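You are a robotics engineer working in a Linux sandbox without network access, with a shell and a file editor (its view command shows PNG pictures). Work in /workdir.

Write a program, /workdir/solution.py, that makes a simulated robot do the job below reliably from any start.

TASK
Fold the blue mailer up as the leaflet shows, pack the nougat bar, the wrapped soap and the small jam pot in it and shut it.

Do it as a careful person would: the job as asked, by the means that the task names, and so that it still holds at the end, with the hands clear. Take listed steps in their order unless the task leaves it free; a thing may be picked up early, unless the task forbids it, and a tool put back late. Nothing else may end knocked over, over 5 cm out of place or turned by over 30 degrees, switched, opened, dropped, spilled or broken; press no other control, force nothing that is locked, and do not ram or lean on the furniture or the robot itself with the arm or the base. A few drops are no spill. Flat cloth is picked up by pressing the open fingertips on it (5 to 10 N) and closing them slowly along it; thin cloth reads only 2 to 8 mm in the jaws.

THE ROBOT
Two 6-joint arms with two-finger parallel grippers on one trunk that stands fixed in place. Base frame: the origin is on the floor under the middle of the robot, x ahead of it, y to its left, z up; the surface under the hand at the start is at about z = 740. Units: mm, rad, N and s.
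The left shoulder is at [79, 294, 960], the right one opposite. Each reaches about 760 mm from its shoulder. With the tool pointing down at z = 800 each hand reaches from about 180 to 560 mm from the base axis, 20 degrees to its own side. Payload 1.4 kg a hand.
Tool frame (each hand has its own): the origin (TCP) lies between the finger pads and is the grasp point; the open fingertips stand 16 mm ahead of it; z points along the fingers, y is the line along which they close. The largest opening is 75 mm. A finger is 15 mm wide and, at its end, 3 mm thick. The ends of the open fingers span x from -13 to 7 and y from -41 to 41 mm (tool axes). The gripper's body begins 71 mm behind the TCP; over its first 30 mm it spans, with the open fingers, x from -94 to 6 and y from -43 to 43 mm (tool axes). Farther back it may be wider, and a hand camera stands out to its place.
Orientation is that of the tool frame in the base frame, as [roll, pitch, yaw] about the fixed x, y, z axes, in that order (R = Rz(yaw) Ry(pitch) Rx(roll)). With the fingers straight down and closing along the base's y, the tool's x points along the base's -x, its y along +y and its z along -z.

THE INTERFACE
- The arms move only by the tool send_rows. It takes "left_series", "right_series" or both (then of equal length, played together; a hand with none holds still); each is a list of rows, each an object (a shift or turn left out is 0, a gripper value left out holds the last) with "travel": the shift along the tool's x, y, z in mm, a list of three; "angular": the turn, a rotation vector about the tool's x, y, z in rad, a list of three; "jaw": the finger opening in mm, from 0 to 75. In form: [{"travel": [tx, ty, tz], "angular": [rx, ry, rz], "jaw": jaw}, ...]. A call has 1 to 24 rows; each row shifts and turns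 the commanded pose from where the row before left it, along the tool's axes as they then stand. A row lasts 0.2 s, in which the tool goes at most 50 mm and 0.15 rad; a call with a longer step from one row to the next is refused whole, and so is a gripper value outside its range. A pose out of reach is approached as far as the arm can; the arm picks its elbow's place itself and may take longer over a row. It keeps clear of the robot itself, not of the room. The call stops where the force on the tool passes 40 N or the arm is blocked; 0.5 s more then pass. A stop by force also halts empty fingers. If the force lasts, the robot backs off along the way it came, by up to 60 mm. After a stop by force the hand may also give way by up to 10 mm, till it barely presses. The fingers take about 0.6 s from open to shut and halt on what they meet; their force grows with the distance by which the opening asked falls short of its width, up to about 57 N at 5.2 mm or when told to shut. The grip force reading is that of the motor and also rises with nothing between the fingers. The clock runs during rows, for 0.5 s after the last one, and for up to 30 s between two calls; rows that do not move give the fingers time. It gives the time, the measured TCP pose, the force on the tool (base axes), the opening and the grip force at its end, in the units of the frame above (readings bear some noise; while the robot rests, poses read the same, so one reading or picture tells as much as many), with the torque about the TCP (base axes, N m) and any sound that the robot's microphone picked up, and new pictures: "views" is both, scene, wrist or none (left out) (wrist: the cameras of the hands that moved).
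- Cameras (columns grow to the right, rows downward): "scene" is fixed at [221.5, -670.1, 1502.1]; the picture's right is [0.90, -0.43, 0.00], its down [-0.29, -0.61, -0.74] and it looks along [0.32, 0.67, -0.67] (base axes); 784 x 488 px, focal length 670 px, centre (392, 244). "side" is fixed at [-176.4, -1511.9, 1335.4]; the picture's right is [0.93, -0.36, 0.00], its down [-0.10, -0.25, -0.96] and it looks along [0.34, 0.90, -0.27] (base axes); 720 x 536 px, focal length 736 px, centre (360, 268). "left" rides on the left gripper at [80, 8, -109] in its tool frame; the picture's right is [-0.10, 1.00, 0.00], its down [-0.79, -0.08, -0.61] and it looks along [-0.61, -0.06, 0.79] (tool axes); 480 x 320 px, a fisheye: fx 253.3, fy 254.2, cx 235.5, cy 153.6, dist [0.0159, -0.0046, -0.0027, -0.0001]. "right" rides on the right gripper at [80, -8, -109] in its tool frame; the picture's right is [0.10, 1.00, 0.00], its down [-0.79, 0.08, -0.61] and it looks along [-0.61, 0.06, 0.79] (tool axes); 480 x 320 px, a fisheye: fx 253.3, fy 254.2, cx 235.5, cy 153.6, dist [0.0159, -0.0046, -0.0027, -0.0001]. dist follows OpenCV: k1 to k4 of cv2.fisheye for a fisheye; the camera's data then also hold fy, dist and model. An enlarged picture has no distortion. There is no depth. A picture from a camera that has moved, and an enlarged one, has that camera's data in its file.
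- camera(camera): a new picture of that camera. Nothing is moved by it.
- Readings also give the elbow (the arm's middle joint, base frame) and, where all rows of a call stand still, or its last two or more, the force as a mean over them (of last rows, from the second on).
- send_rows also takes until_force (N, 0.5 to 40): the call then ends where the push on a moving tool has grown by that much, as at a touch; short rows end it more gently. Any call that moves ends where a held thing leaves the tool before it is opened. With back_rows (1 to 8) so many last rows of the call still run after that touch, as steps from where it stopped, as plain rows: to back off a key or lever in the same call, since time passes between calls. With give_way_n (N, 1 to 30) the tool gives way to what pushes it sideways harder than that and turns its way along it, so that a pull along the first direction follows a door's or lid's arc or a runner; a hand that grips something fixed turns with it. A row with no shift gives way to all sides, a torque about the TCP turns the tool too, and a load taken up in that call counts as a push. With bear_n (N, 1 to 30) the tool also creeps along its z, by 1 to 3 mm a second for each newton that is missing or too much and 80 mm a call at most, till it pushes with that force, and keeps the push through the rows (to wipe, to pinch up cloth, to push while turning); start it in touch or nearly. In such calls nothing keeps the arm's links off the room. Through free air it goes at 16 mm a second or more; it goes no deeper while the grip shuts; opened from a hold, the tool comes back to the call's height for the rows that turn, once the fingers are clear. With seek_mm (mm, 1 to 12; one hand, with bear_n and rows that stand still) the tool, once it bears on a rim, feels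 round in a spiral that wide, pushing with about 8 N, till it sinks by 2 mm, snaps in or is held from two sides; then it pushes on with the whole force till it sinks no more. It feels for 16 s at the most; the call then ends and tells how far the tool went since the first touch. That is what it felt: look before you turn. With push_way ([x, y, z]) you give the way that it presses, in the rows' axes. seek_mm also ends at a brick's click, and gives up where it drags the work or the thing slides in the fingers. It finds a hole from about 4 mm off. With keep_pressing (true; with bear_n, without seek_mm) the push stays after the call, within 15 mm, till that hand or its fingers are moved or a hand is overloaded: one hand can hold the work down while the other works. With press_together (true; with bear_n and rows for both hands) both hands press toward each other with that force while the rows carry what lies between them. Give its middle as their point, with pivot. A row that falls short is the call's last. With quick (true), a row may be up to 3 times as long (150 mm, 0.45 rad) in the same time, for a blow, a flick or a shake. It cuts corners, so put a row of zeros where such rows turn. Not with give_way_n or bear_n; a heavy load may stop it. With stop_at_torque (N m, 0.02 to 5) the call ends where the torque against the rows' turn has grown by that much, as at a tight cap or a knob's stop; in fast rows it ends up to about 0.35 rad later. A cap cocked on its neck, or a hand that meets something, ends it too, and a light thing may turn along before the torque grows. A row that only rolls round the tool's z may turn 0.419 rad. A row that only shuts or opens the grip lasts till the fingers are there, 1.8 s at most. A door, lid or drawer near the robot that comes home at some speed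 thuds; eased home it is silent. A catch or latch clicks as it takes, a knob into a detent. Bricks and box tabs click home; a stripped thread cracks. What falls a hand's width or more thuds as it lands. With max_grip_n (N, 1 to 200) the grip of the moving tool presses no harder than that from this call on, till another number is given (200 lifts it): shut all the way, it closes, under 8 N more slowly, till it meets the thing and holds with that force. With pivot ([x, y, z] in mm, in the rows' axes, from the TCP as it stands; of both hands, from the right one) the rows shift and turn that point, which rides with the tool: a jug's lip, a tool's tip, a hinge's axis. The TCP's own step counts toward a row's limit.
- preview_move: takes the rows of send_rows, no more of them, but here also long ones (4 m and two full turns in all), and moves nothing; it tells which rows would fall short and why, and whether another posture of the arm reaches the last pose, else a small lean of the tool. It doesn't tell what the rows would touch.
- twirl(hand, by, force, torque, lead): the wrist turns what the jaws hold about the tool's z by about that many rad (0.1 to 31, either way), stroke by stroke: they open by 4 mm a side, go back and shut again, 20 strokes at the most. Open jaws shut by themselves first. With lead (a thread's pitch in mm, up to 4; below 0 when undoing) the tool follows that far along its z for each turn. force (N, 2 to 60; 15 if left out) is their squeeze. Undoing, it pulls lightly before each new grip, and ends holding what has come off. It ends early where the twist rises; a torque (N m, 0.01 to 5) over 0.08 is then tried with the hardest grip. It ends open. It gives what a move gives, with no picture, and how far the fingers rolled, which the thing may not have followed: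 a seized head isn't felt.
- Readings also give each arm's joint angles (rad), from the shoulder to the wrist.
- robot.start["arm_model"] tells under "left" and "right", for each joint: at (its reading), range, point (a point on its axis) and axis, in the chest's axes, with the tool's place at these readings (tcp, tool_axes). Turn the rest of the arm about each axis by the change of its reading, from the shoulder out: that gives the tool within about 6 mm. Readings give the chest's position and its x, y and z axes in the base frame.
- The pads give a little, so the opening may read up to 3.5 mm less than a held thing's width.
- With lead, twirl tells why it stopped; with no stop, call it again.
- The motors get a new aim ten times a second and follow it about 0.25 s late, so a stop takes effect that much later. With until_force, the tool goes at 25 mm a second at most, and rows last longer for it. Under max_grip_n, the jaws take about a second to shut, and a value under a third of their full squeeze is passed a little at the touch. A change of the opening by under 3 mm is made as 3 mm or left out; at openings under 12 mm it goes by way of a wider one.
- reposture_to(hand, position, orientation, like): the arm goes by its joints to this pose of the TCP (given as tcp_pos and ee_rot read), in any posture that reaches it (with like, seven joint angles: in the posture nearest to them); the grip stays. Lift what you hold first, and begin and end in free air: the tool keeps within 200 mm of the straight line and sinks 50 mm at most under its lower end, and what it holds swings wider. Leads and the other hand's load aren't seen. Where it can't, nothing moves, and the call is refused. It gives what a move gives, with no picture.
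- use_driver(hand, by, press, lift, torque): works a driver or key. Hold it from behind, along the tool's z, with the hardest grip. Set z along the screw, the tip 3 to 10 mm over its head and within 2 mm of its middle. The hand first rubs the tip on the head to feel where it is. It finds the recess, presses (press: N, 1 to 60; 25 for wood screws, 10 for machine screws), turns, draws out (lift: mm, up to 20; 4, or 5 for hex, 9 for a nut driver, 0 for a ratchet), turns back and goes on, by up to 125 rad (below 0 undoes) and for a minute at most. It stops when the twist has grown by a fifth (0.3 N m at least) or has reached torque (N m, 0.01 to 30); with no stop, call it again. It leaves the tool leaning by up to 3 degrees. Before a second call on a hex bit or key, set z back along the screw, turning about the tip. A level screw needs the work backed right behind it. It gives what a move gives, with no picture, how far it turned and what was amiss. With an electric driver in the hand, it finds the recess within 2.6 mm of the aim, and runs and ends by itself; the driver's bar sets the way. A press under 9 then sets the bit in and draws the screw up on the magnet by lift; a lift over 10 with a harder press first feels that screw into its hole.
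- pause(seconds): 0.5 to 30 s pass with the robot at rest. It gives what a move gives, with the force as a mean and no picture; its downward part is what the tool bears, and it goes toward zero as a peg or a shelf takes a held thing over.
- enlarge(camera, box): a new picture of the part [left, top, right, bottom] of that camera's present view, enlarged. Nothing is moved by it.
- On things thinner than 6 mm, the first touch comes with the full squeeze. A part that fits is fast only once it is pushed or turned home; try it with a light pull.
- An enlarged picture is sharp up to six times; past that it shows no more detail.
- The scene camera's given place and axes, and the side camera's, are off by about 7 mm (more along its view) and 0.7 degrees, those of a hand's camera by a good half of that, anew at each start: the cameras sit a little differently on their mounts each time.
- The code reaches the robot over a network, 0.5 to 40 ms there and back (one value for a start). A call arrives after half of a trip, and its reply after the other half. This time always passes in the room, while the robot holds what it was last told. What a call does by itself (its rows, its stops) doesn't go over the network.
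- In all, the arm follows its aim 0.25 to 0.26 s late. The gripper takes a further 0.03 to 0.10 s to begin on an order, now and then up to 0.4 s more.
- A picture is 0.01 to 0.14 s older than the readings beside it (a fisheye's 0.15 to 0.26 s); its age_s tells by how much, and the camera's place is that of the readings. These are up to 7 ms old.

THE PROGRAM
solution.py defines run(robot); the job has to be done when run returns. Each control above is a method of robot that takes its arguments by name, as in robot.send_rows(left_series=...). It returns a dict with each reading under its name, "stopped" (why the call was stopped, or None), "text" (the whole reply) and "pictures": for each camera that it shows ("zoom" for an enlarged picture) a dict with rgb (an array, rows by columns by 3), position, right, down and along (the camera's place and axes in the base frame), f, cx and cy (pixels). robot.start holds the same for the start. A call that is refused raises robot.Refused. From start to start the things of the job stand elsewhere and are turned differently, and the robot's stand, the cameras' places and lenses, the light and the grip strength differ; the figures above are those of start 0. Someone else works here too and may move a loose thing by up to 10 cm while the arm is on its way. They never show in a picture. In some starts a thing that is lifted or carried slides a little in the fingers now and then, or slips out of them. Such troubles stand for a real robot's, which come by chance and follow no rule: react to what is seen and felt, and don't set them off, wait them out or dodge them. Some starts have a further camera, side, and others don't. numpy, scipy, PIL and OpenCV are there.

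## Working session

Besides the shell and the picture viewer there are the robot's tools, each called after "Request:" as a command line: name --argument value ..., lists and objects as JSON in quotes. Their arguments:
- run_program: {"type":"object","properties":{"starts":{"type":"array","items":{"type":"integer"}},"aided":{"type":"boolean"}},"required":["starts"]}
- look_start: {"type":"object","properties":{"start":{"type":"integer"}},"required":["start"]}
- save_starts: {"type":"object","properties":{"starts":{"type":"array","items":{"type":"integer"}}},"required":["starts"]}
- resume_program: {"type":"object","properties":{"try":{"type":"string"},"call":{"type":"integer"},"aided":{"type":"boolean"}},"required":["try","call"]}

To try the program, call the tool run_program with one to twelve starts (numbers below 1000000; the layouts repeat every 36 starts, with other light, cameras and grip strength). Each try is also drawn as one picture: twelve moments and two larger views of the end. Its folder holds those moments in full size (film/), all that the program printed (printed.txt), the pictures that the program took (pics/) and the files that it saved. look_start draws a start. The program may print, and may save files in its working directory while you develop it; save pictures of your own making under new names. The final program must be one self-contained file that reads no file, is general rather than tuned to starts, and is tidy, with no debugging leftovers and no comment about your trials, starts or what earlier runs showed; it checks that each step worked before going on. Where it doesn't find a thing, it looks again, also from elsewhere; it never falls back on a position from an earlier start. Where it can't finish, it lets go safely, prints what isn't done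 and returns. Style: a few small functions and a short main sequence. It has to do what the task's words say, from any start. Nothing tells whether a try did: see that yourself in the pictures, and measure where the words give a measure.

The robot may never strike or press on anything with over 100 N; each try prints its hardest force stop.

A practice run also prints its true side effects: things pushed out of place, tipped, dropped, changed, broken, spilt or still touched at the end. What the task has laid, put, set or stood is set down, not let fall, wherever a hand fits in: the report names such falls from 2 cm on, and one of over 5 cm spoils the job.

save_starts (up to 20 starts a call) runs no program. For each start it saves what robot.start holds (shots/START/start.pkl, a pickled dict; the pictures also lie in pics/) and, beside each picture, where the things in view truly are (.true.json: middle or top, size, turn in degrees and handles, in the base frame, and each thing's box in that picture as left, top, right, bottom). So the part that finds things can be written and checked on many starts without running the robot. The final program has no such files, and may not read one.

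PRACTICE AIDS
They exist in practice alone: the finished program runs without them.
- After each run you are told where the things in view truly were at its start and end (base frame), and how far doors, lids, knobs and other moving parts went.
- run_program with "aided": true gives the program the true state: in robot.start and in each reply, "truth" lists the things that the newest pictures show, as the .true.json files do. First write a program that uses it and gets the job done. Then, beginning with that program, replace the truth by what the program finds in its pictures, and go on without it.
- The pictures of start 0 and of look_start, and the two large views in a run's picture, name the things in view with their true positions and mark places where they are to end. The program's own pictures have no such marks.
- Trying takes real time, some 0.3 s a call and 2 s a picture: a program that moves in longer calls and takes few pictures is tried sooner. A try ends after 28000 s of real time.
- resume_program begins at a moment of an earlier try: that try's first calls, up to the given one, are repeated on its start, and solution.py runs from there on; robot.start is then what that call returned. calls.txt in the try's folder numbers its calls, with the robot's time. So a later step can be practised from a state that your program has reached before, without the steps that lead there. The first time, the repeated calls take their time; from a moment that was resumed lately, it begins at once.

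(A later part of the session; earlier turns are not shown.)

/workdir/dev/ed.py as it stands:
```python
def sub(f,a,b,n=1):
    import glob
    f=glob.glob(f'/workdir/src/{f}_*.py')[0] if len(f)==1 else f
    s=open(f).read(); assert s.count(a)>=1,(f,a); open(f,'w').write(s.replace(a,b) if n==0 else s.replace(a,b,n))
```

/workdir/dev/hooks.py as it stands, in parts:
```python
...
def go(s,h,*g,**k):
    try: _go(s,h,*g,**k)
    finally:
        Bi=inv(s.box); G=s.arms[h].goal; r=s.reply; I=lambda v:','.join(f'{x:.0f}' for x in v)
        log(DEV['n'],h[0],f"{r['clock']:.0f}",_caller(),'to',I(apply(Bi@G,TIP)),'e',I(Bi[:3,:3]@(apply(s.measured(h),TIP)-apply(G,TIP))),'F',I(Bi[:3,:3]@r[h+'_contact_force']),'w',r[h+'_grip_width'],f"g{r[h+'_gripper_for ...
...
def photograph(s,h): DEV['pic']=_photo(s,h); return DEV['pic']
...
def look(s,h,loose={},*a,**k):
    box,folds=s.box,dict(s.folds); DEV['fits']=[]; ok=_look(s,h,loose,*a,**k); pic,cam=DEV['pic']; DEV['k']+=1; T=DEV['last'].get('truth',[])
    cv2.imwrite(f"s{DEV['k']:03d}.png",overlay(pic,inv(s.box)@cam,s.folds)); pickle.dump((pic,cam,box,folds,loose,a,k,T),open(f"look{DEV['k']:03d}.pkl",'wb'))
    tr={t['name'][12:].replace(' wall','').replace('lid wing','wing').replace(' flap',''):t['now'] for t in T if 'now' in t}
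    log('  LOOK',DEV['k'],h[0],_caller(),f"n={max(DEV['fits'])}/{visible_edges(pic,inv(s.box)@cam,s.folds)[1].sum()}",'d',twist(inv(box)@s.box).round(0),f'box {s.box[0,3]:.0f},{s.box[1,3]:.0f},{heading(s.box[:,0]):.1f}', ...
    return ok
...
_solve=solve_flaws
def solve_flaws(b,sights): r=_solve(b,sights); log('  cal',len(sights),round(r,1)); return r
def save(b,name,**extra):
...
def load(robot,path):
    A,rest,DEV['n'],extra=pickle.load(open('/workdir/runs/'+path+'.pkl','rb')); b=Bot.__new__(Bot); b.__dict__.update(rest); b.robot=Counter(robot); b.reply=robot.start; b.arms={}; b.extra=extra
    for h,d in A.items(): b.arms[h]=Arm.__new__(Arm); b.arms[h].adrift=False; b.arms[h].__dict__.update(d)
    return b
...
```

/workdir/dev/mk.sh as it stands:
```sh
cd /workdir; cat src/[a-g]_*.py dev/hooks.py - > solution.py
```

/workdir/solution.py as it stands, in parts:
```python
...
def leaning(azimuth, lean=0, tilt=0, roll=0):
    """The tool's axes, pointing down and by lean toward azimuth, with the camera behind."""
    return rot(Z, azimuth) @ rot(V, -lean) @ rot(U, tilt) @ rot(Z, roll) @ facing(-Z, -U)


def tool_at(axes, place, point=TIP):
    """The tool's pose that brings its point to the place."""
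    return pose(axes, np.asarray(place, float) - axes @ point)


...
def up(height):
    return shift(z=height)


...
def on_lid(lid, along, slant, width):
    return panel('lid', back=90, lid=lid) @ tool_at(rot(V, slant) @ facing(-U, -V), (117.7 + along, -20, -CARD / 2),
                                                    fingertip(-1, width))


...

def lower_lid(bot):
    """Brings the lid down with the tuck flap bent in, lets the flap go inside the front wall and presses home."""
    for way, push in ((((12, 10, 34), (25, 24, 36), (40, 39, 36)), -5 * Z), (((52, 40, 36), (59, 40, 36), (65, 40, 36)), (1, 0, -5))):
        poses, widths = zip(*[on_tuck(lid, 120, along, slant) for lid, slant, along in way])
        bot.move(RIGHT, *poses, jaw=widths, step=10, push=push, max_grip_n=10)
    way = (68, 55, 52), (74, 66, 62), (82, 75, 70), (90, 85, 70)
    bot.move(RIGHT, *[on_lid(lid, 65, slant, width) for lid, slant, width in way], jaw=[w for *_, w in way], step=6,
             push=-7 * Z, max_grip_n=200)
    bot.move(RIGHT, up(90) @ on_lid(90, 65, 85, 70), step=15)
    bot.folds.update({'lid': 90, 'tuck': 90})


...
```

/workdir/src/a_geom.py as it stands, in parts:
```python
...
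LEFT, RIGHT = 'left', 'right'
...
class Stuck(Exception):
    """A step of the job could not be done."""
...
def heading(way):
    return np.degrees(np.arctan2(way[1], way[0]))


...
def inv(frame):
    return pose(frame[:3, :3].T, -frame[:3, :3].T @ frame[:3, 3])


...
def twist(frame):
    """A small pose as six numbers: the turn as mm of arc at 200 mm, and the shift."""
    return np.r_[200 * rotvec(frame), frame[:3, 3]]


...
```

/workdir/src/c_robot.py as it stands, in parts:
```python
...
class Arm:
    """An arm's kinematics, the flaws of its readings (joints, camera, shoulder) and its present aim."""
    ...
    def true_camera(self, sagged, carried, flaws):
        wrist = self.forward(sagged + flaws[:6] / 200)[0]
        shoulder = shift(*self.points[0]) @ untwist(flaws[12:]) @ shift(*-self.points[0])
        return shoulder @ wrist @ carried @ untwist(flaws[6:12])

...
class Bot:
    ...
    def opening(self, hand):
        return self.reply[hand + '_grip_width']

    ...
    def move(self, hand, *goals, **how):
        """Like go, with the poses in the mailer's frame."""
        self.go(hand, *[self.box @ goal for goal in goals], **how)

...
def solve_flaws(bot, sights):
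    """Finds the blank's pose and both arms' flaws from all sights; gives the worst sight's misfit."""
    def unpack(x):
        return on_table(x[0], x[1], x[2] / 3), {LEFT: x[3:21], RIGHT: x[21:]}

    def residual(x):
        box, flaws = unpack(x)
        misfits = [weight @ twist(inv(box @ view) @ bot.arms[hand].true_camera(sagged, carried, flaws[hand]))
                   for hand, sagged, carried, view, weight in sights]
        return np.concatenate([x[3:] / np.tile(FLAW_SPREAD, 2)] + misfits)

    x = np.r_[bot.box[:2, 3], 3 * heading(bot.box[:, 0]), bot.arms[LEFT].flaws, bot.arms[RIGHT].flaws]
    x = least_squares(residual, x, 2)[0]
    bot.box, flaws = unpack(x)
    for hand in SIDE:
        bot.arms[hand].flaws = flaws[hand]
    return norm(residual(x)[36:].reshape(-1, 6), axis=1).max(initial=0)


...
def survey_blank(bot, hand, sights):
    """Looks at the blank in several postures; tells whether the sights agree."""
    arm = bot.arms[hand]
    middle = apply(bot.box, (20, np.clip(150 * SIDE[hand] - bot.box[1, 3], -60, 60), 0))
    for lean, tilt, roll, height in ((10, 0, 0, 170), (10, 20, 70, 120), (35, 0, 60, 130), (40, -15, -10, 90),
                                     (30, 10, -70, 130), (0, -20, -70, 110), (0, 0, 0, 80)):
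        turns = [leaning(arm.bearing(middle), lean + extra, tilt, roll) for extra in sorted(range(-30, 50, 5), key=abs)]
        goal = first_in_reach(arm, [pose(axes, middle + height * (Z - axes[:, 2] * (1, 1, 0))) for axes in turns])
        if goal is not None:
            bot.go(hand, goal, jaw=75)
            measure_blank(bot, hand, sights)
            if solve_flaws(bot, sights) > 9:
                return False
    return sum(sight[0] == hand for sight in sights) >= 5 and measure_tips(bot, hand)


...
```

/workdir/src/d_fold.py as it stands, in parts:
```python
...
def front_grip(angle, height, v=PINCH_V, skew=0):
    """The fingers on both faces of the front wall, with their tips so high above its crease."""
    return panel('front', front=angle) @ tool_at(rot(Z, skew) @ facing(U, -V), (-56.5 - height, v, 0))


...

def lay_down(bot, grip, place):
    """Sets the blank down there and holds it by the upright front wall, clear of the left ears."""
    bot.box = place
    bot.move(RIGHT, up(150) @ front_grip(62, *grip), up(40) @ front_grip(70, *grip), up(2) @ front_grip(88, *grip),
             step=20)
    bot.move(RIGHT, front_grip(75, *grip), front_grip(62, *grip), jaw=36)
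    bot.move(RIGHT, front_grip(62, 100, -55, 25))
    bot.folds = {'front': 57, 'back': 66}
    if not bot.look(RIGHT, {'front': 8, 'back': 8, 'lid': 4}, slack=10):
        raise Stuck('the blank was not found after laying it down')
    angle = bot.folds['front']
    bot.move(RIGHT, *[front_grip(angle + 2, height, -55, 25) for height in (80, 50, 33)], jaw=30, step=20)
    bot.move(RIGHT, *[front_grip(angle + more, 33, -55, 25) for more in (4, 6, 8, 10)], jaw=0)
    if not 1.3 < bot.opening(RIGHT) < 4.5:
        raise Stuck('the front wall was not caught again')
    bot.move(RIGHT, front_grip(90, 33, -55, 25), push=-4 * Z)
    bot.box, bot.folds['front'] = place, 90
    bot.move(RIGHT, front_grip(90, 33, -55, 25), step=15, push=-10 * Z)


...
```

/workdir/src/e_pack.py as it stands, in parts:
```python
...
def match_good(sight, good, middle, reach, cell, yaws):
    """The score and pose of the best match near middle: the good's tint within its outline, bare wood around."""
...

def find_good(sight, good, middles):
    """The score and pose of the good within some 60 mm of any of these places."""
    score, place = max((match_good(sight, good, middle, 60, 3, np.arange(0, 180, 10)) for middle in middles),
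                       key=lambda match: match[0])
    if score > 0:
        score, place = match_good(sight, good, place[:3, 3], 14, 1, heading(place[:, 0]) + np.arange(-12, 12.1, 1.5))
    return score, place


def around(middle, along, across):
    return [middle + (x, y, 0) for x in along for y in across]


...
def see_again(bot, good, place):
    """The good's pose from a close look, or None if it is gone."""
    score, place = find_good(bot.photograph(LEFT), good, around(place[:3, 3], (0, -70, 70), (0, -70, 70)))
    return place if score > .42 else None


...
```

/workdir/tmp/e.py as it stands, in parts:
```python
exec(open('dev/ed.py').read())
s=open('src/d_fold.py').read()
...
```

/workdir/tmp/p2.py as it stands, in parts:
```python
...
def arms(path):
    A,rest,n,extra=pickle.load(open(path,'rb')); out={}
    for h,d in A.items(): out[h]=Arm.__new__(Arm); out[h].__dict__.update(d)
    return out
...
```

```bash
cd /workdir; cat > tmp/c1.py <<'E'
import glob,pickle
exec(''.join(open(f).read() for f in sorted(glob.glob('src/[a-g]_*.py'))))
np.set_printoptions(precision=2,suppress=True,linewidth=200)
S,S2,box,A=pickle.load(open('runs/079_start115/sights.pkl','rb'))
class B: pass
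b=B(); b.box=box; b.arms={}
for h,d in A.items(): b.arms[h]=Arm.__new__(Arm); b.arms[h].__dict__.update(d)
print(box[:3,3],heading(box[:,0]))
for j in S2: print(np.array(j))
for h in A: print(h,b.arms[h].flaws,b.arms[h].tip_offset)
def show(S):
  for hand,sag,car,view,w in S:
    t=twist(inv(b.box@view)@b.arms[hand].true_camera(sag,car,b.arms[hand].flaws)); print(hand,sag,t,norm(w@t).round(1))
show(S)
for drop in ([0],[0,9],[9],[10]):
    S1=[s for k,s in enumerate(S) if k not in drop]
    for _ in range(3): r=solve_flaws(b,S1)
    print(drop,r,b.box[:3,3],heading(b.box[:,0]))
    print(b.arms['left'].flaws)
    if drop==[0]: show(S)
E
python3 tmp/c1.py
```

```text
[ 469.46 -246.56  741.25] -9.331522590682608
[0.75 0.27 0.   1.39 1.49 1.58 0.74]
[-0.39 -0.08  0.    1.97  1.14  1.61 -0.02]
[-0.39 -0.08  0.    1.97  1.14  1.61 -0.02]
[-0.39 -0.08  0.    1.97  1.14  1.61 -0.02]
[-0.39 -0.08  0.    1.97  1.13  1.61 -0.02]
[-0.39 -0.08  0.    1.97  1.13  1.61 -0.02]
[-0.39 -0.08  0.    1.97  1.13  1.61 -0.02]
[-0.39 -0.08  0.    1.97  1.13  1.61 -0.02]
[ 0.84  1.05  0.    0.58  1.06  1.61 -0.02]
[0.94 1.06 0.   0.82 0.84 2.01 1.29]
[0.76 0.91 0.   1.08 0.61 1.57 0.97]
[ 0.73  1.04  0.    0.97  0.55  1.29 -0.28]
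[ 1.    1.1   0.    0.73  0.9   1.88 -1.09]
[ 0.74  1.1   0.    0.74  0.89  1.23 -1.33]
[ 0.84  1.23  0.    0.59  0.78  1.61 -0.02]
left [  0.16   0.28   0.02 -18.07  -9.35   3.03  -1.45   0.84   0.54   1.76  -0.24  -5.82   0.64   0.21  -0.11  -6.2    2.96   5.18] [-2.87 -3.16  6.11]
right [-0.4   0.08 -1.06  2.02  7.88 -5.36 -0.13 -0.28 -0.21 -2.25  6.31  0.97 -0.5  -2.03 -0.26  6.2  -2.96 -2.94] [6.4  2.39 2.69]
left [0.75 0.27 1.39 1.49 1.58 0.74] [-1.64 -0.38 -0.53 -0.98 -0.22  0.88] 3.0
right [0.24 0.19 1.73 1.22 1.57 0.24] [-0.32 -0.38 -0.19  1.37 -0.64  0.57] 1.4
right [0.25 0.58 1.35 1.03 1.53 0.01] [-0.37 -0.15  0.18 -0.67 -0.87  0.55] 1.6
right [ 0.1   0.58  1.57  0.87  1.16 -1.35] [ 0.7   0.15  0.   -1.03  1.2  -0.16] 1.7
right [ 0.37  0.09  2.34  0.11  1.59 -0.92] [-0.55 -0.2   0.47  0.31 -0.76 -0.55] 1.2
right [ 0.44  0.28  2.31 -0.1   1.91  0.37] [ 0.4   0.73 -0.05  0.81  0.21 -0.66] 2.0
right [-0.01  0.23  2.17  0.27  1.23  1.01] [-0.16 -1.05 -0.37  1.4  -0.42  0.29] 2.0
right [0.38 0.85 1.15 1.2  1.87 1.39] [ 0.03  0.3  -0.02 -0.91  0.28 -0.02] 1.1
right [0.26 0.95 1.08 1.11 1.53 0.04] [-0.13  0.63  0.13 -0.93  0.   -0.17] 1.4
left [ 0.84  1.06  0.58  1.06  1.61 -0.02] [ 6.74 -0.85 -0.47  1.56 -7.13 -0.23] 15.0
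left [0.94 1.07 0.82 0.85 2.01 1.29] [-1.02  0.48 -0.16 -0.7   1.37 -0.14] 2.7
left [0.76 0.92 1.08 0.62 1.57 0.97] [-0.6  -0.29 -0.19 -0.33  0.77 -1.37] 2.4
left [ 0.73  1.05  0.97  0.55  1.29 -0.28] [-1.08  0.45 -0.19  0.73 -0.01 -1.21] 2.7
left [ 1.    1.11  0.73  0.91  1.88 -1.09] [-0.23  0.43  0.15  0.06  0.91 -1.16] 2.2
left [ 0.74  1.11  0.74  0.89  1.23 -1.33] [-1.14 -0.48  0.87  1.24  1.32  0.62] 3.5
left [ 0.84  1.24  0.59  0.79  1.61 -0.02] [-0.98 -0.14  0.22 -0.89  1.73  2.61] 4.8
[0] 14.312965022604011 [ 469.84 -247.19  741.25] -9.325288818338194
[  0.21   3.21  -0.88 -20.86  -9.52   3.39  -1.63   0.72   0.45   1.7    0.41  -6.54   1.46   0.34  -0.13  -6.57   3.62  12.09]
left [0.75 0.27 1.39 1.49 1.58 0.74] [-2.09 -0.2  -0.66 -3.82  3.79  0.58] 7.5
right [0.24 0.19 1.73 1.22 1.57 0.24] [-0.32 -0.38 -0.18  1.37 -0.64  0.57] 1.4
right [0.25 0.58 1.35 1.03 1.53 0.01] [-0.37 -0.15  0.18 -0.68 -0.87  0.55] 1.6
right [ 0.1   0.58  1.57  0.87  1.16 -1.35] [ 0.7   0.15  0.   -1.03  1.2  -0.16] 1.7
right [ 0.37  0.09  2.34  0.11  1.59 -0.92] [-0.55 -0.2   0.47  0.31 -0.76 -0.55] 1.2
right [ 0.44  0.28  2.31 -0.1   1.91  0.37] [ 0.4   0.73 -0.05  0.81  0.21 -0.66] 2.0
right [-0.01  0.23  2.17  0.27  1.23  1.01] [-0.16 -1.05 -0.37  1.4  -0.42  0.29] 2.0
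right [0.38 0.85 1.15 1.2  1.87 1.39] [ 0.03  0.3  -0.02 -0.91  0.29 -0.02] 1.1
right [0.26 0.95 1.08 1.11 1.53 0.04] [-0.13  0.64  0.14 -0.93  0.   -0.17] 1.4
left [ 0.84  1.06  0.58  1.06  1.61 -0.02] [ 6.52 -0.8  -0.48  1.42 -6.64  0.81] 14.3
left [0.94 1.07 0.82 0.85 2.01 1.29] [-1.35  0.39 -0.38 -1.15  1.   -0.32] 3.0
left [0.76 0.92 1.08 0.62 1.57 0.97] [-0.98 -0.37 -0.23 -0.78  1.28 -1.12] 3.1
left [ 0.73  1.05  0.97  0.55  1.29 -0.28] [-1.17  0.43 -0.13  1.01  0.14 -1.71] 3.4
left [ 1.    1.11  0.73  0.91  1.88 -1.09] [-0.36  0.45  0.01 -0.25  1.29 -0.69] 2.2
left [ 0.74  1.11  0.74  0.89  1.23 -1.33] [-1.07 -0.58  0.78  1.42  1.16  0.17] 3.2
left [ 0.84  1.24  0.59  0.79  1.61 -0.02] [-1.19 -0.13  0.21 -0.96  1.3   2.31] 4.4
[0, 9] 3.099846198545784 [ 469.94 -247.25  741.25] -9.3993082959213
[  0.07   1.06  -4.02 -14.79  -9.68   2.89  -0.74   0.65   0.42   1.84  -1.05  -5.43   1.06   0.24  -0.04  -6.62   3.19   2.69]
[9] 3.110234013708508 [ 469.8  -247.12  741.25] -9.330121494202732
[  0.19   0.95  -4.06 -14.58  -9.24   3.06  -0.73   0.75   0.49   1.85  -1.03  -5.43   0.85   0.5   -0.13  -6.53   3.51   2.43]
[10] 14.589974385777243 [ 469.48 -246.61  741.25] -9.372251730185091
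[  0.08   0.19   0.39 -18.03  -8.89   2.65  -1.67   0.71   0.46   1.43  -0.42  -5.3    0.16   0.35  -0.05  -6.18   2.74   5.4 ]
```

```bash
cd /workdir; mkdir -p old/src078; cp src/* old/src078/; cat dev/ed.py; python3 - <<'E'
exec(open('dev/ed.py').read())
sub('c','''from all sights; gives the worst sight's misfit."""''','''from all sights; gives each sight's misfit."""''')
sub('c',"axis=1).max(initial=0)","axis=1)")
sub('c','''    """Looks at the blank in several postures; tells whether the sights agree."""
    arm = bot.arms[hand]
''','''    """Looks at the blank in several postures; tells whether the sights agree, but for one at the most."""
    arm, known, spare = bot.arms[hand], len(sights), 1
''')
sub('c','''            if solve_flaws(bot, sights) > 9:
                return False
''','''            while (misfits := solve_flaws(bot, sights)).max(initial=0) > 8:
                if not spare or len(sights) == known:
                    return False
                del sights[known + misfits[known:].argmax()]
                spare -= 1
''')
sub('d','''    bot.move(RIGHT, front_grip(62, 100, -55, 25))
    bot.folds = {'front': 57, 'back': 66}
    if not bot.look(RIGHT, {'front': 8, 'back': 8, 'lid': 4}, slack=10):
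        raise Stuck('the blank was not found after laying it down')
    angle = bot.folds['front']
    bot.move(RIGHT, *[front_grip(angle + 2, height, -55, 25) for height in (80, 50, 33)], jaw=30, step=20)
    bot.move(RIGHT, *[front_grip(angle + more, 33, -55, 25) for more in (4, 6, 8, 10)], jaw=0)
    if not 1.3 < bot.opening(RIGHT) < 4.5:
        raise Stuck('the front wall was not caught again')
''','''    bot.folds = {'front': 58, 'back': 66}
    if not any(regrasp_front(bot, angle) for angle in (62, 60, 66)):
        raise Stuck('the front wall was not caught again')
''')
sub('d','''def lay_down(bot, grip, place):''','''def regrasp_front(bot, angle):
    """Takes the leaning front wall near its right end; tells whether it is in the fingers."""
    bot.move(RIGHT, front_grip(angle, 100, -55, 25))
    if not bot.look(RIGHT, {'front': 5, 'back': 8, 'lid': 4}, slack=10):
        return False
    bot.move(RIGHT, *[front_grip(angle, height, -55, 25) for height in (80, 50, 33)], jaw=44, step=20)
    bot.move(RIGHT, *[front_grip(angle + more, 33, -55, 25) for more in (1, 3, 5, 7)], jaw=0)
    if 1.3 < bot.opening(RIGHT) < 4.5:
        return True
    bot.go(RIGHT, jaw=44)
    return False


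def lay_down(bot, grip, place):''')
sub('e','''def find_good(sight, good, middles):''','''def refine_good(sight, good, place):
    return match_good(sight, good, place[:3, 3], 14, 1, heading(place[:, 0]) + np.arange(-12, 12.1, 1.5))


def find_good(sight, good, middles):''')
sub('e','''    if score > 0:
        score, place = match_good(sight, good, place[:3, 3], 14, 1, heading(place[:, 0]) + np.arange(-12, 12.1, 1.5))
    return score, place
''','''    return refine_good(sight, good, place) if score > 0 else (0, None)
''')
sub('e','''    """The good's pose from a close look, or None if it is gone."""
    score, place = find_good(bot.photograph(LEFT), good, around(place[:3, 3], (0, -70, 70), (0, -70, 70)))
    return place if score > .42 else None
''','''    """The good's pose from a close look, or None if it is gone; a weaker match will do where it was seen before."""
    sight = bot.photograph(LEFT)
    near_score, near = refine_good(sight, good, place)
    score, found = find_good(sight, good, around(place[:3, 3], (0, -70, 70), (0, -70, 70)))
    return near if near_score > max(.25, score - .15) else found if score > .42 else None
''')
E
sed -i "s/log('  cal',len(sights),round(r,1))/log('  cal',len(sights),round(r.max(initial=0),1))/" dev/hooks.py; cat tmp/d7.py; grep -n "LOOK" runs/078_start109/log.txt | tail -5; grep -n SAVED runs/078_start109/log.txt runs/076_start101/log.txt | tail -30
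```

```text
def sub(f,a,b,n=1):
    import glob
    f=glob.glob(f'/workdir/src/{f}_*.py')[0] if len(f)==1 else f
    s=open(f).read(); assert s.count(a)>=1,(f,a); open(f,'w').write(s.replace(a,b) if n==0 else s.replace(a,b,n))
exec(open('/workdir/dev/dry.py').read())
HULL=np.array([(x,y,z) for x in np.linspace(-100,10,8) for y in np.linspace(-45,45,6) for z in(-52,-85)]+[(-44+32*cos(a),32*sin(a),z) for a in range(0,360,30) for z in range(-250,-85,20)]+[(x,y,z) for x in(20,60,100) for y in(-20,20) for z in(-98,-128)]+[(x,y+np.sign(y)*10,z) for x,y,z in FINGER])
HH={}; _s=Bot.send
def send2(s,hand,ticks,o,again=2):
    f=sys._getframe(2); f=f.f_back if f.f_code.co_name=='move' else f; key=(f.f_code.co_name,f.f_lineno,hand[0])
    O=s.arms[OTHER[hand]].goal
    for T,w in ticks: HH[key]=min(HH.get(key,999),round(hand_dist(apply(inv(O)@T,HULL)).min()),round(hand_dist(apply(inv(T)@O,HULL)).min()))
    arm=s.arms[hand]; q=getattr(arm,'fq',arm.rest)
    for T,w in ticks:
        q,e=arm.inverse(T,q); m=abs(q[:,None]-arm.limits).min(1); room=min(apply(T,(0,0,-240))[0]-125,(T@arm.mount)[0,3]-170)
        WORST[key]=min(WORST.get(key,(9,)),(round(m.min()-e/50,2),f'q{m.argmin()+1}'),(round(room/150,2),'body'))
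    arm.fq=q; arm.sent=T; s.reply={**s.reply,hand+'_joint angles':np.insert(q,2,0),hand+'_contact_force':[0,0,0]}; s.clicks+=1
Bot.send=send2
_l=Bot.look
def look2(s,h,loose={},**k):
    return _l(s,h,loose,**k)
def report():
    print(' '.join(f'{k[0]}:{k[1]}{k[2]}={v[0]}{v[1]}' for k,v in bad(.13))); print('HH',' '.join(f'{k[0]}:{k[1]}{k[2]}={v}' for k,v in HH.items() if v<30)); HH.clear()
if __name__=='__main__' and len(sys.argv)>1:
  for i in sys.argv[1:]:
    b=fresh(int(i)); take_front_wall=lambda b:(b.folds.update(front=87),b.move(RIGHT,front_grip(88,42)),(42,-25))[2]
    fold_tray(b); shut_mailer(b); report()
229:  LOOK 15 l pack n=177/284 d [-0.  0. 11. -4. -4. -0.] box 384,-184,-38.0 l=2.7(0.2) | 381,-187,0] y-38 t0
243:  LOOK 16 l pack n=175/284 d [ 0.  0. -1. -1. -0. -0.] box 383,-183,-38.3 l=2.5(0.2) | 382,-186,0] y-38 t0
252:  LOOK 17 r shut_mailer n=172/293 d [ 1.  0.  5.  1. -2.  0.] box 382,-186,-37.0 l=3.8(0.2) | 382,-186,0] y-38 t0
258:  LOOK 18 l squeeze_wing n=46/100 d [ 0. -0. -5. -1. -1. -1.] box 382,-81,-1.5 l=3.8(0.2) | 380,-85,0] y-1 t0
265:  LOOK 19 r squeeze_wing n=107/193 d [ 1.  0.  3.  3. -3.  0.] box 384,-84,-0.6 l=4.2(-0.5) | 381,-86,0] y0 t0
runs/078_start109/log.txt:142:SAVED right_walls at call 174
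runs/078_start109/log.txt:162:SAVED raise_side_right at call 196
runs/078_start109/log.txt:175:SAVED press_tabs_right at call 209
runs/078_start109/log.txt:182:SAVED press_tabs_left at call 214
runs/078_start109/log.txt:202:SAVED pack_goods at call 232
runs/078_start109/log.txt:209:SAVED packjam  at call 239
runs/078_start109/log.txt:223:SAVED packsoap at call 254
runs/078_start109/log.txt:237:SAVED packnoug at call 269
runs/078_start109/log.txt:249:SAVED shut_mailer at call 281
runs/078_start109/log.txt:270:SAVED fold_tuck at call 305
runs/078_start109/log.txt:277:SAVED lower_lid at call 311
runs/076_start101/log.txt:39:SAVED take_front_wall at call 67
runs/076_start101/log.txt:71:SAVED crease_walls at call 105
runs/076_start101/log.txt:83:SAVED lay_down at call 117
runs/076_start101/log.txt:92:SAVED fold_ears_left at call 126
runs/076_start101/log.txt:107:SAVED stroke_back_wall at call 142
runs/076_start101/log.txt:112:SAVED raise_side_left at call 146
runs/076_start101/log.txt:128:SAVED fold_ears_right at call 161
runs/076_start101/log.txt:140:SAVED right_walls at call 174
runs/076_start101/log.txt:160:SAVED raise_side_right at call 196
runs/076_start101/log.txt:172:SAVED press_tabs_right at call 207
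runs/076_start101/log.txt:179:SAVED press_tabs_left at call 212
runs/076_start101/log.txt:218:SAVED pack_goods at call 249
runs/076_start101/log.txt:233:SAVED packsoap at call 261
runs/076_start101/log.txt:247:SAVED packjam  at call 276
runs/076_start101/log.txt:261:SAVED dragnoug at call 291
runs/076_start101/log.txt:273:SAVED packnoug at call 305
runs/076_start101/log.txt:285:SAVED shut_mailer at call 317
runs/076_start101/log.txt:306:SAVED fold_tuck at call 340
runs/076_start101/log.txt:313:SAVED lower_lid at call 346
```

```bash
cd /workdir; python3 - <<'E'
exec(open('dev/ed.py').read())
sub('f','''    bot.move(RIGHT, up(90) @ on_lid(90, 65, 85, 70), step=15)
    bot.folds.update({'lid': 90, 'tuck': 90})
''','''    bot.folds.update({'lid': 88, 'tuck': 90})


def check_lid(bot):
    """Looks at the lid from the side, and presses it harder if it stands up."""
    home = on_lid(90, 65, 85, 70)
    for force in 12, 18, None:
        bot.move(RIGHT, up(70) @ home, tool_at(leaning(90, 10), (0, -150, 135)), step=20)
        if bot.look(RIGHT, {'lid': 8}) and bot.folds['lid'] > 84:
            return
        if force:
            bot.move(RIGHT, up(70) @ home, up(25) @ home)
            bot.move(RIGHT, home, home, step=5, push=-force * Z)
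    raise Stuck('the lid is not seen to stay down')
''')
sub('f','''    lower_lid(bot)
''','''    lower_lid(bot)
    check_lid(bot)
''')
E
python3 tmp/d7.py 1 10 24; sh dev/mk.sh <<'E'
run=whole
E
python3 -c "import ast;ast.parse(open('solution.py').read())"
```

```text
park:188l=0.09q4 regrasp_front:183r=0.12q3 squeeze_wing:24r=0.09q4
HH fold_ears:241l=25 fold_ears:242l=20 fold_ears:243l=25 fold_ears:249l=29 squeeze_side:340l=26 fold_tuck:54r=23 fold_tuck:57r=16 leave_wing:15l=20
squeeze_wing:24r=0.05q4
HH fold_ears:241l=25 fold_ears:242l=20 fold_ears:243l=25 fold_ears:249l=29 squeeze_side:340l=26 fold_tuck:54r=23 fold_tuck:57r=16 leave_wing:15l=20
<lambda>:21r=0.08q6 crease_walls:152r=-0.06q6 squeeze_wing:24r=0.06q4
HH fold_ears:241l=25 fold_ears:242l=20 fold_ears:243l=25 fold_ears:249l=29 squeeze_side:340l=26 fold_tuck:54r=23 fold_tuck:57r=16 leave_wing:15l=20
```

Request:
run_program --starts '[112,115,117,121,140,141,142,143,144,145,146,147]' --aided true

```text
start 112: the program ran to its end; ended at 399 s after 292 calls; force stops 0; side effects: none; picture: runs/080_start112/film.png
truly, at the start (base frame, mm): blue mailer middle [441.0, -288.0, 741.0], turned -115.0 degrees; nougat bar middle [515.0, 36.0, 748.0], turned 166.0 degrees; blue mailer inside top [445.0, -290.0, 743.0], turned -115.0 degrees; wrapped soap middle [416.0, -19.0, 750.0], turned 17.0 degrees; small jam pot middle [340.0, 20.0, 755.0], turned 104.0 degrees; blue mailer right front ear middle [315.0, -356.0, 741.0], turned to -0.0 degrees (shut 90.0, open 0.0); blue mailer right outer wall middle [389.0, -400.0, 741.0], turned to -0.0 degrees (shut 90.0, open 0.0); blue mailer right wall top middle [374.0, -431.0, 741.0], turned to 0.0 degrees (shut 90.0, open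 0.0); blue mailer front wall middle [362.0, -251.0, 741.0], turned to 0.0 degrees (shut 90.0, open 0.0); blue mailer right inner wall middle [360.0, -461.0, 741.0], turned to 0.0 degrees (shut 90.0, open 0.0); blue mailer right back ear middle [470.0, -428.0, 741.0], turned to 0.0 degrees (shut 90.0, open 0.0); blue mailer back wall middle [520.0, -325.0, 741.0], turned to -0.0 degrees (shut 90.0, open 0.0); blue mailer left front ear middle [412.0, -148.0, 741.0], turned to -0.0 degrees (shut 90.0, open 0.0); blue mailer left outer wall middle [493.0, -175.0, 741.0], turned to -0.0 degrees (shut 90.0, open 0.0); blue mailer right lid wing middle [554.0, -456.0, 741.0], turned to 0.0 degrees (shut 90.0, open 0.0); blue mailer lid middle [597.0, -361.0, 741.0], turned to -0.0 degrees (shut 90.0, open 0.0)
truly, at the end (base frame, mm): blue mailer middle [393.0, -186.0, 741.0], turned -130.0 degrees; nougat bar middle [515.0, 36.0, 748.0], turned 166.0 degrees; blue mailer inside top [396.0, -189.0, 743.0], turned -130.0 degrees; wrapped soap middle [417.0, 48.0, 750.0], turned 34.0 degrees; small jam pot middle [340.0, 20.0, 755.0], turned 104.0 degrees; blue mailer right lid wing middle [371.0, -304.0, 858.0], turned to 0.3 degrees (shut 90.0, open 0.0); blue mailer right wall top middle [335.0, -256.0, 803.0], turned to 80.6 degrees (shut 90.0, open 0.0); blue mailer tuck flap middle [438.0, -224.0, 939.0], turned to 1.3 degrees (shut 90.0, open 0.0); blue mailer right outer wall middle [333.0, -258.0, 772.0], turned to 89.6 degrees (shut 90.0, open 0.0); blue mailer right inner wall middle [338.0, -253.0, 774.0], turned to 98.6 degrees (shut 90.0, open 0.0); blue mailer lid middle [438.0, -224.0, 857.0], turned to 0.2 degrees (shut 90.0, open 0.0); blue mailer back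 wall middle [437.0, -223.0, 772.0], turned to 88.9 degrees (shut 90.0, open 0.0); blue mailer front wall middle [349.0, -150.0, 772.0], turned to 89.0 degrees (shut 90.0, open 0.0); blue mailer left lid wing middle [505.0, -143.0, 858.0], turned to 0.0 degrees (shut 90.0, open 0.0); blue mailer left wall top middle [451.0, -117.0, 803.0], turned to 81.3 degrees (shut 90.0, open 0.0); blue mailer left inner wall middle [448.0, -120.0, 774.0], turned to 97.9 degrees (shut 90.0, open 0.0)
truly, parts that move: blue mailer right front ear turns from 90 (shut) to 0 (open) degrees: -0 at the start, -2.1 to 172 on the way, 89.5 at the end; blue mailer right outer wall turns from 90 (shut) to 0 (open) degrees: -0 at the start, -1.3 to 90.4 on the way, 89.6 at the end; blue mailer right wall top turns from 90 (shut) to 0 (open) degrees: 0 at the start, 0 to 99.1 on the way, 80.6 at the end; blue mailer front wall turns from 90 (shut) to 0 (open) degrees: 0 at the start, 0 to 137.4 on the way, 89 at the end; blue mailer right inner wall turns from 90 (shut) to 0 (open) degrees: 0 at the start, 0 to 108.5 on the way, 98.6 at the end; blue mailer right back ear turns from 90 (shut) to 0 (open) degrees: 0 at the start, -1.3 to 172 on the way, 89.5 at the end; blue mailer back wall turns from 90 (shut) to 0 (open) degrees: -0 at the start, -1.4 to 92.4 on the way, 88.9 at the end; blue mailer left front ear turns from 90 (shut) to 0 (open) degrees: -0 at the start, -2.1 to 164.8 on the way, 89.5 at the end
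Stopped: not packed: nougat bar, soap, jam pot. Not done: packing the goods, shutting the lid

start 115: the program ran to its end; ended at 387 s after 289 calls; force stops 0; side effects: none; picture: runs/080_start115/film.png
truly, at the start (base frame, mm): blue mailer middle [463.0, -234.0, 741.0], turned -98.0 degrees; nougat bar middle [375.0, 46.0, 748.0], turned 15.0 degrees; blue mailer inside top [467.0, -235.0, 743.0], turned -98.0 degrees; wrapped soap middle [508.0, 44.0, 750.0], turned -66.0 degrees; small jam pot middle [357.0, 123.0, 755.0], turned -169.0 degrees; blue mailer front wall middle [377.0, -222.0, 741.0], turned to 0.0 degrees (shut 90.0, open 0.0); blue mailer right front ear middle [362.0, -336.0, 741.0], turned to -0.0 degrees (shut 90.0, open 0.0); blue mailer left front ear middle [394.0, -108.0, 741.0], turned to -0.0 degrees (shut 90.0, open 0.0); blue mailer right outer wall middle [445.0, -357.0, 741.0], turned to -0.0 degrees (shut 90.0, open 0.0); blue mailer left outer wall middle [481.0, -112.0, 741.0], turned to -0.0 degrees (shut 90.0, open 0.0); blue mailer right wall top middle [440.0, -391.0, 741.0], turned to 0.0 degrees (shut 90.0, open 0.0); blue mailer left wall top middle [485.0, -78.0, 741.0], turned to 0.0 degrees (shut 90.0, open 0.0); blue mailer back wall middle [549.0, -247.0, 741.0], turned to -0.0 degrees (shut 90.0, open 0.0); blue mailer right inner wall middle [435.0, -423.0, 741.0], turned to 0.0 degrees (shut 90.0, open 0.0); blue mailer left inner wall middle [490.0, -45.0, 741.0], turned to 0.0 degrees (shut 90.0, open 0.0); blue mailer right back ear middle [531.0, -360.0, 741.0], turned to 0.0 degrees (shut 90.0, open 0.0)
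truly, at the end (base frame, mm): blue mailer middle [401.0, -177.0, 741.0], turned -129.0 degrees; nougat bar middle [375.0, 46.0, 748.0], turned 15.0 degrees; blue mailer inside top [404.0, -180.0, 743.0], turned -129.0 degrees; wrapped soap middle [512.0, 59.0, 750.0], turned -62.0 degrees; small jam pot middle [357.0, 123.0, 755.0], turned -169.0 degrees; blue mailer right lid wing middle [381.0, -295.0, 858.0], turned to 0.1 degrees (shut 90.0, open 0.0); blue mailer right wall top middle [344.0, -248.0, 803.0], turned to 80.6 degrees (shut 90.0, open 0.0); blue mailer tuck flap middle [447.0, -214.0, 939.0], turned to 1.3 degrees (shut 90.0, open 0.0); blue mailer right outer wall middle [342.0, -250.0, 772.0], turned to 89.6 degrees (shut 90.0, open 0.0); blue mailer right inner wall middle [347.0, -245.0, 774.0], turned to 98.6 degrees (shut 90.0, open 0.0); blue mailer lid middle [446.0, -214.0, 857.0], turned to 0.2 degrees (shut 90.0, open 0.0); blue mailer back wall middle [445.0, -213.0, 772.0], turned to 89.0 degrees (shut 90.0, open 0.0); blue mailer front wall middle [356.0, -142.0, 772.0], turned to 89.0 degrees (shut 90.0, open 0.0); blue mailer left lid wing middle [512.0, -132.0, 858.0], turned to 0.0 degrees (shut 90.0, open 0.0); blue mailer left wall top middle [457.0, -107.0, 803.0], turned to 80.3 degrees (shut 90.0, open 0.0); blue mailer left inner wall middle [455.0, -110.0, 774.0], turned to 98.9 degrees (shut 90.0, open 0.0)
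truly, parts that move: blue mailer front wall turns from 90 (shut) to 0 (open) degrees: 0 at the start, 0 to 138 on the way, 89 at the end; blue mailer right front ear turns from 90 (shut) to 0 (open) degrees: -0 at the start, -2.5 to 172 on the way, 89.5 at the end; blue mailer left front ear turns from 90 (shut) to 0 (open) degrees: -0 at the start, -2.4 to 167.1 on the way, 89.5 at the end; blue mailer right outer wall turns from 90 (shut) to 0 (open) degrees: -0 at the start, -1.2 to 90.4 on the way, 89.6 at the end; blue mailer left outer wall turns from 90 (shut) to 0 (open) degrees: -0 at the start, -3.6 to 90.5 on the way, 89.6 at the end; blue mailer right wall top turns from 90 (shut) to 0 (open) degrees: 0 at the start, 0 to 99.1 on the way, 80.6 at the end; blue mailer left wall top turns from 90 (shut) to 0 (open) degrees: 0 at the start, -0.4 to 80.5 on the way, 80.3 at the end; blue mailer back wall turns from 90 (shut) to 0 (open) degrees: -0 at the start, -0.6 to 92.4 on the way, 89 at the end
Stopped: not packed: nougat bar, soap, jam pot. Not done: packing the goods, shutting the lid

start 117: the program ran to its end; ended at 418 s after 308 calls; force stops 0; side effects: none; picture: runs/080_start117/film.png
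truly, at the start (base frame, mm): blue mailer middle [318.0, -105.0, 741.0], turned -128.0 degrees; nougat bar middle [407.0, 189.0, 748.0], turned -56.0 degrees; blue mailer inside top [321.0, -107.0, 743.0], turned -128.0 degrees; wrapped soap middle [219.0, 210.0, 750.0], turned 26.0 degrees; small jam pot middle [326.0, 184.0, 755.0], turned -81.0 degrees; blue mailer front wall middle [249.0, -52.0, 741.0], turned to 0.0 degrees (shut 90.0, open 0.0); blue mailer left front ear middle [320.0, 39.0, 741.0], turned to -0.0 degrees (shut 90.0, open 0.0); blue mailer right front ear middle [180.0, -144.0, 741.0], turned to -0.0 degrees (shut 90.0, open 0.0); blue mailer left outer wall middle [393.0, -6.0, 741.0], turned to -0.0 degrees (shut 90.0, open 0.0); blue mailer right outer wall middle [242.0, -203.0, 741.0], turned to -0.0 degrees (shut 90.0, open 0.0); blue mailer back wall middle [387.0, -158.0, 741.0], turned to -0.0 degrees (shut 90.0, open 0.0); blue mailer left wall top middle [414.0, 21.0, 741.0], turned to 0.0 degrees (shut 90.0, open 0.0); blue mailer right wall top middle [221.0, -230.0, 741.0], turned to 0.0 degrees (shut 90.0, open 0.0); blue mailer left back ear middle [455.0, -66.0, 741.0], turned to 0.0 degrees (shut 90.0, open 0.0); blue mailer right back ear middle [315.0, -248.0, 741.0], turned to 0.0 degrees (shut 90.0, open 0.0); blue mailer left inner wall middle [434.0, 47.0, 741.0], turned to 0.0 degrees (shut 90.0, open 0.0)
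truly, at the end (base frame, mm): blue mailer middle [393.0, -181.0, 741.0], turned -130.0 degrees; nougat bar middle [407.0, 189.0, 748.0], turned -56.0 degrees; blue mailer inside top [396.0, -183.0, 743.0], turned -130.0 degrees; wrapped soap middle [219.0, 210.0, 750.0], turned 26.0 degrees; small jam pot middle [326.0, 184.0, 755.0], turned -81.0 degrees; blue mailer right lid wing middle [372.0, -299.0, 858.0], turned to -0.1 degrees (shut 90.0, open 0.0); blue mailer right wall top middle [335.0, -250.0, 803.0], turned to 80.9 degrees (shut 90.0, open 0.0); blue mailer tuck flap middle [440.0, -220.0, 939.0], turned to 0.6 degrees (shut 90.0, open 0.0); blue mailer right outer wall middle [333.0, -253.0, 772.0], turned to 89.6 degrees (shut 90.0, open 0.0); blue mailer right inner wall middle [338.0, -247.0, 774.0], turned to 98.4 degrees (shut 90.0, open 0.0); blue mailer lid middle [439.0, -219.0, 857.0], turned to -0.3 degrees (shut 90.0, open 0.0); blue mailer back wall middle [437.0, -218.0, 772.0], turned to 88.8 degrees (shut 90.0, open 0.0); blue mailer front wall middle [350.0, -144.0, 772.0], turned to 88.9 degrees (shut 90.0, open 0.0); blue mailer left lid wing middle [506.0, -139.0, 858.0], turned to 0.0 degrees (shut 90.0, open 0.0); blue mailer left wall top middle [451.0, -112.0, 803.0], turned to 81.0 degrees (shut 90.0, open 0.0); blue mailer left inner wall middle [449.0, -115.0, 774.0], turned to 98.2 degrees (shut 90.0, open 0.0)
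truly, parts that move: blue mailer front wall turns from 90 (shut) to 0 (open) degrees: 0 at the start, 0 to 137.3 on the way, 88.9 at the end; blue mailer left front ear turns from 90 (shut) to 0 (open) degrees: -0 at the start, -2.1 to 165.4 on the way, 89.5 at the end; blue mailer right front ear turns from 90 (shut) to 0 (open) degrees: -0 at the start, -2.1 to 172 on the way, 89.5 at the end; blue mailer left outer wall turns from 90 (shut) to 0 (open) degrees: -0 at the start, -3.7 to 90.5 on the way, 89.6 at the end; blue mailer right outer wall turns from 90 (shut) to 0 (open) degrees: -0 at the start, -1.2 to 90.4 on the way, 89.6 at the end; blue mailer back wall turns from 90 (shut) to 0 (open) degrees: -0 at the start, -1.8 to 90.6 on the way, 88.8 at the end; blue mailer left wall top turns from 90 (shut) to 0 (open) degrees: 0 at the start, -0.5 to 81 on the way, 81 at the end; blue mailer right wall top turns from 90 (shut) to 0 (open) degrees: 0 at the start, 0 to 98.9 on the way, 80.9 at the end
Stopped: not packed: nougat bar, soap, jam pot. Not done: packing the goods, shutting the lid

start 121: the program ran to its end; ended at 368 s after 278 calls; force stops 0; side effects: none; picture: runs/080_start121/film.png
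truly, at the start (base frame, mm): blue mailer middle [434.0, -195.0, 741.0], turned -101.0 degrees; nougat bar middle [609.0, 118.0, 748.0], turned 167.0 degrees; blue mailer inside top [438.0, -196.0, 743.0], turned -101.0 degrees; wrapped soap middle [506.0, 79.0, 750.0], turned -102.0 degrees; small jam pot middle [393.0, 58.0, 755.0], turned 103.0 degrees; blue mailer front wall middle [349.0, -179.0, 741.0], turned to -0.0 degrees (shut 90.0, open 0.0); blue mailer right front ear middle [328.0, -292.0, 741.0], turned to -0.0 degrees (shut 90.0, open 0.0); blue mailer right outer wall middle [411.0, -317.0, 741.0], turned to -0.0 degrees (shut 90.0, open 0.0); blue mailer right wall top middle [405.0, -350.0, 741.0], turned to 0.0 degrees (shut 90.0, open 0.0); blue mailer left front ear middle [371.0, -66.0, 741.0], turned to -0.0 degrees (shut 90.0, open 0.0); blue mailer right inner wall middle [398.0, -383.0, 741.0], turned to 0.0 degrees (shut 90.0, open 0.0); blue mailer back wall middle [520.0, -211.0, 741.0], turned to -0.0 degrees (shut 90.0, open 0.0); blue mailer left outer wall middle [457.0, -73.0, 741.0], turned to -0.0 degrees (shut 90.0, open 0.0); blue mailer right back ear middle [497.0, -324.0, 741.0], turned to 0.0 degrees (shut 90.0, open 0.0); blue mailer left wall top middle [463.0, -40.0, 741.0], turned to 0.0 degrees (shut 90.0, open 0.0); blue mailer left back ear middle [539.0, -98.0, 741.0], turned to 0.0 degrees (shut 90.0, open 0.0)
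truly, at the end (base frame, mm): blue mailer middle [393.0, -189.0, 741.0], turned -130.0 degrees; nougat bar middle [609.0, 118.0, 748.0], turned 167.0 degrees; blue mailer inside top [396.0, -192.0, 743.0], turned -130.0 degrees; wrapped soap middle [506.0, 79.0, 750.0], turned -102.0 degrees; small jam pot middle [393.0, 58.0, 755.0], turned 103.0 degrees; blue mailer right lid wing middle [370.0, -307.0, 858.0], turned to 0.3 degrees (shut 90.0, open 0.0); blue mailer right wall top middle [335.0, -258.0, 803.0], turned to 84.4 degrees (shut 90.0, open 0.0); blue mailer tuck flap middle [439.0, -228.0, 939.0], turned to 1.3 degrees (shut 90.0, open 0.0); blue mailer right outer wall middle [333.0, -261.0, 772.0], turned to 89.6 degrees (shut 90.0, open 0.0); blue mailer right inner wall middle [338.0, -255.0, 773.0], turned to 94.9 degrees (shut 90.0, open 0.0); blue mailer lid middle [438.0, -227.0, 857.0], turned to -0.0 degrees (shut 90.0, open 0.0); blue mailer back wall middle [437.0, -226.0, 772.0], turned to 89.0 degrees (shut 90.0, open 0.0); blue mailer front wall middle [350.0, -153.0, 772.0], turned to 89.1 degrees (shut 90.0, open 0.0); blue mailer left lid wing middle [505.0, -147.0, 858.0], turned to 0.0 degrees (shut 90.0, open 0.0); blue mailer left wall top middle [452.0, -120.0, 803.0], turned to 80.3 degrees (shut 90.0, open 0.0); blue mailer left inner wall middle [449.0, -123.0, 774.0], turned to 98.9 degrees (shut 90.0, open 0.0)
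truly, parts that move: blue mailer front wall turns from 90 (shut) to 0 (open) degrees: -0 at the start, -0 to 137.4 on the way, 89.1 at the end; blue mailer right front ear turns from 90 (shut) to 0 (open) degrees: -0 at the start, -2.1 to 172 on the way, 89.5 at the end; blue mailer right outer wall turns from 90 (shut) to 0 (open) degrees: -0 at the start, -1.2 to 90.4 on the way, 89.6 at the end; blue mailer right wall top turns from 90 (shut) to 0 (open) degrees: 0 at the start, 0 to 97 on the way, 84.4 at the end; blue mailer left front ear turns from 90 (shut) to 0 (open) degrees: -0 at the start, -2 to 166.1 on the way, 89.5 at the end; blue mailer right inner wall turns from 90 (shut) to 0 (open) degrees: 0 at the start, 0 to 108.9 on the way, 94.9 at the end; blue mailer back wall turns from 90 (shut) to 0 (open) degrees: -0 at the start, -1.7 to 92.4 on the way, 89 at the end; blue mailer left outer wall turns from 90 (shut) to 0 (open) degrees: -0 at the start, -3.5 to 90.5 on the way, 89.6 at the end
Stopped: not packed: nougat bar, soap, jam pot. Not done: packing the goods, shutting the lid

start 140: the program ran to its end; ended at 408 s after 305 calls; force stops 0; side effects: none; picture: runs/080_start140/film.png
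truly, at the start (base frame, mm): blue mailer middle [352.0, -162.0, 741.0], turned -102.0 degrees; nougat bar middle [567.0, 146.0, 748.0], turned -50.0 degrees; blue mailer inside top [356.0, -163.0, 743.0], turned -102.0 degrees; wrapped soap middle [366.0, 173.0, 750.0], turned -132.0 degrees; small jam pot middle [274.0, 244.0, 755.0], turned 48.0 degrees; blue mailer front wall middle [267.0, -143.0, 741.0], turned to 0.0 degrees (shut 90.0, open 0.0); blue mailer left front ear middle [293.0, -31.0, 741.0], turned to -0.0 degrees (shut 90.0, open 0.0); blue mailer left outer wall middle [379.0, -41.0, 741.0], turned to -0.0 degrees (shut 90.0, open 0.0); blue mailer back wall middle [437.0, -181.0, 741.0], turned to -0.0 degrees (shut 90.0, open 0.0); blue mailer right front ear middle [243.0, -256.0, 741.0], turned to -0.0 degrees (shut 90.0, open 0.0); blue mailer left wall top middle [386.0, -8.0, 741.0], turned to 0.0 degrees (shut 90.0, open 0.0); blue mailer right outer wall middle [325.0, -283.0, 741.0], turned to -0.0 degrees (shut 90.0, open 0.0); blue mailer left back ear middle [460.0, -68.0, 741.0], turned to 0.0 degrees (shut 90.0, open 0.0); blue mailer left inner wall middle [393.0, 25.0, 741.0], turned to 0.0 degrees (shut 90.0, open 0.0); blue mailer right wall top middle [318.0, -316.0, 741.0], turned to 0.0 degrees (shut 90.0, open 0.0); blue mailer right back ear middle [411.0, -293.0, 741.0], turned to 0.0 degrees (shut 90.0, open 0.0)
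truly, at the end (base frame, mm): blue mailer middle [401.0, -184.0, 741.0], turned -130.0 degrees; nougat bar middle [567.0, 146.0, 748.0], turned -50.0 degrees; blue mailer inside top [404.0, -187.0, 743.0], turned -130.0 degrees; wrapped soap middle [366.0, 173.0, 750.0], turned -132.0 degrees; small jam pot middle [274.0, 244.0, 755.0], turned 48.0 degrees; blue mailer right lid wing middle [378.0, -302.0, 858.0], turned to 0.2 degrees (shut 90.0, open 0.0); blue mailer right wall top middle [343.0, -253.0, 803.0], turned to 82.4 degrees (shut 90.0, open 0.0); blue mailer tuck flap middle [446.0, -223.0, 939.0], turned to 0.6 degrees (shut 90.0, open 0.0); blue mailer right outer wall middle [340.0, -256.0, 772.0], turned to 89.6 degrees (shut 90.0, open 0.0); blue mailer right inner wall middle [345.0, -250.0, 773.0], turned to 96.9 degrees (shut 90.0, open 0.0); blue mailer lid middle [446.0, -222.0, 857.0], turned to 0.2 degrees (shut 90.0, open 0.0); blue mailer back wall middle [445.0, -221.0, 772.0], turned to 88.9 degrees (shut 90.0, open 0.0); blue mailer front wall middle [358.0, -147.0, 772.0], turned to 89.0 degrees (shut 90.0, open 0.0); blue mailer left lid wing middle [513.0, -143.0, 858.0], turned to 0.1 degrees (shut 90.0, open 0.0); blue mailer left wall top middle [460.0, -116.0, 803.0], turned to 79.6 degrees (shut 90.0, open 0.0); blue mailer left inner wall middle [457.0, -119.0, 774.0], turned to 99.6 degrees (shut 90.0, open 0.0)
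truly, parts that move: blue mailer front wall turns from 90 (shut) to 0 (open) degrees: 0 at the start, 0 to 137.7 on the way, 89 at the end; blue mailer left front ear turns from 90 (shut) to 0 (open) degrees: -0 at the start, -2.2 to 166.1 on the way, 89.5 at the end; blue mailer left outer wall turns from 90 (shut) to 0 (open) degrees: -0 at the start, -4 to 90.5 on the way, 89.6 at the end; blue mailer back wall turns from 90 (shut) to 0 (open) degrees: -0 at the start, -0.1 to 92.4 on the way, 88.9 at the end; blue mailer right front ear turns from 90 (shut) to 0 (open) degrees: -0 at the start, -2.3 to 172 on the way, 89.5 at the end; blue mailer left wall top turns from 90 (shut) to 0 (open) degrees: 0 at the start, -0.6 to 79.6 on the way, 79.6 at the end; blue mailer right outer wall turns from 90 (shut) to 0 (open) degrees: -0 at the start, -1.4 to 90.4 on the way, 89.6 at the end; blue mailer left back ear turns from 90 (shut) to 0 (open) degrees: 0 at the start, -1.6 to 172 on the way, 89.5 at the end
Stopped: not packed: nougat bar, soap, jam pot. Not done: packing the goods, shutting the lid

start 141: the program ran to its end; ended at 379 s after 284 calls; force stops 0; side effects: none; picture: runs/080_start141/film.png
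truly, at the start (base frame, mm): blue mailer middle [352.0, -233.0, 741.0], turned -112.0 degrees; nougat bar middle [465.0, 32.0, 748.0], turned 20.0 degrees; blue mailer inside top [356.0, -235.0, 743.0], turned -112.0 degrees; wrapped soap middle [586.0, 8.0, 750.0], turned 45.0 degrees; small jam pot middle [321.0, 22.0, 755.0], turned 31.0 degrees; blue mailer right outer wall middle [307.0, -348.0, 741.0], turned to -0.0 degrees (shut 90.0, open 0.0); blue mailer front wall middle [272.0, -201.0, 741.0], turned to 0.0 degrees (shut 90.0, open 0.0); blue mailer right front ear middle [230.0, -308.0, 741.0], turned to -0.0 degrees (shut 90.0, open 0.0); blue mailer right wall top middle [294.0, -380.0, 741.0], turned to 0.0 degrees (shut 90.0, open 0.0); blue mailer back wall middle [433.0, -265.0, 741.0], turned to -0.0 degrees (shut 90.0, open 0.0); blue mailer right back ear middle [390.0, -371.0, 741.0], turned to 0.0 degrees (shut 90.0, open 0.0); blue mailer right inner wall middle [282.0, -411.0, 741.0], turned to 0.0 degrees (shut 90.0, open 0.0); blue mailer left outer wall middle [398.0, -118.0, 741.0], turned to -0.0 degrees (shut 90.0, open 0.0); blue mailer left front ear middle [315.0, -95.0, 741.0], turned to -0.0 degrees (shut 90.0, open 0.0); blue mailer right lid wing middle [475.0, -394.0, 741.0], turned to 0.0 degrees (shut 90.0, open 0.0); blue mailer lid middle [513.0, -297.0, 741.0], turned to -0.0 degrees (shut 90.0, open 0.0)
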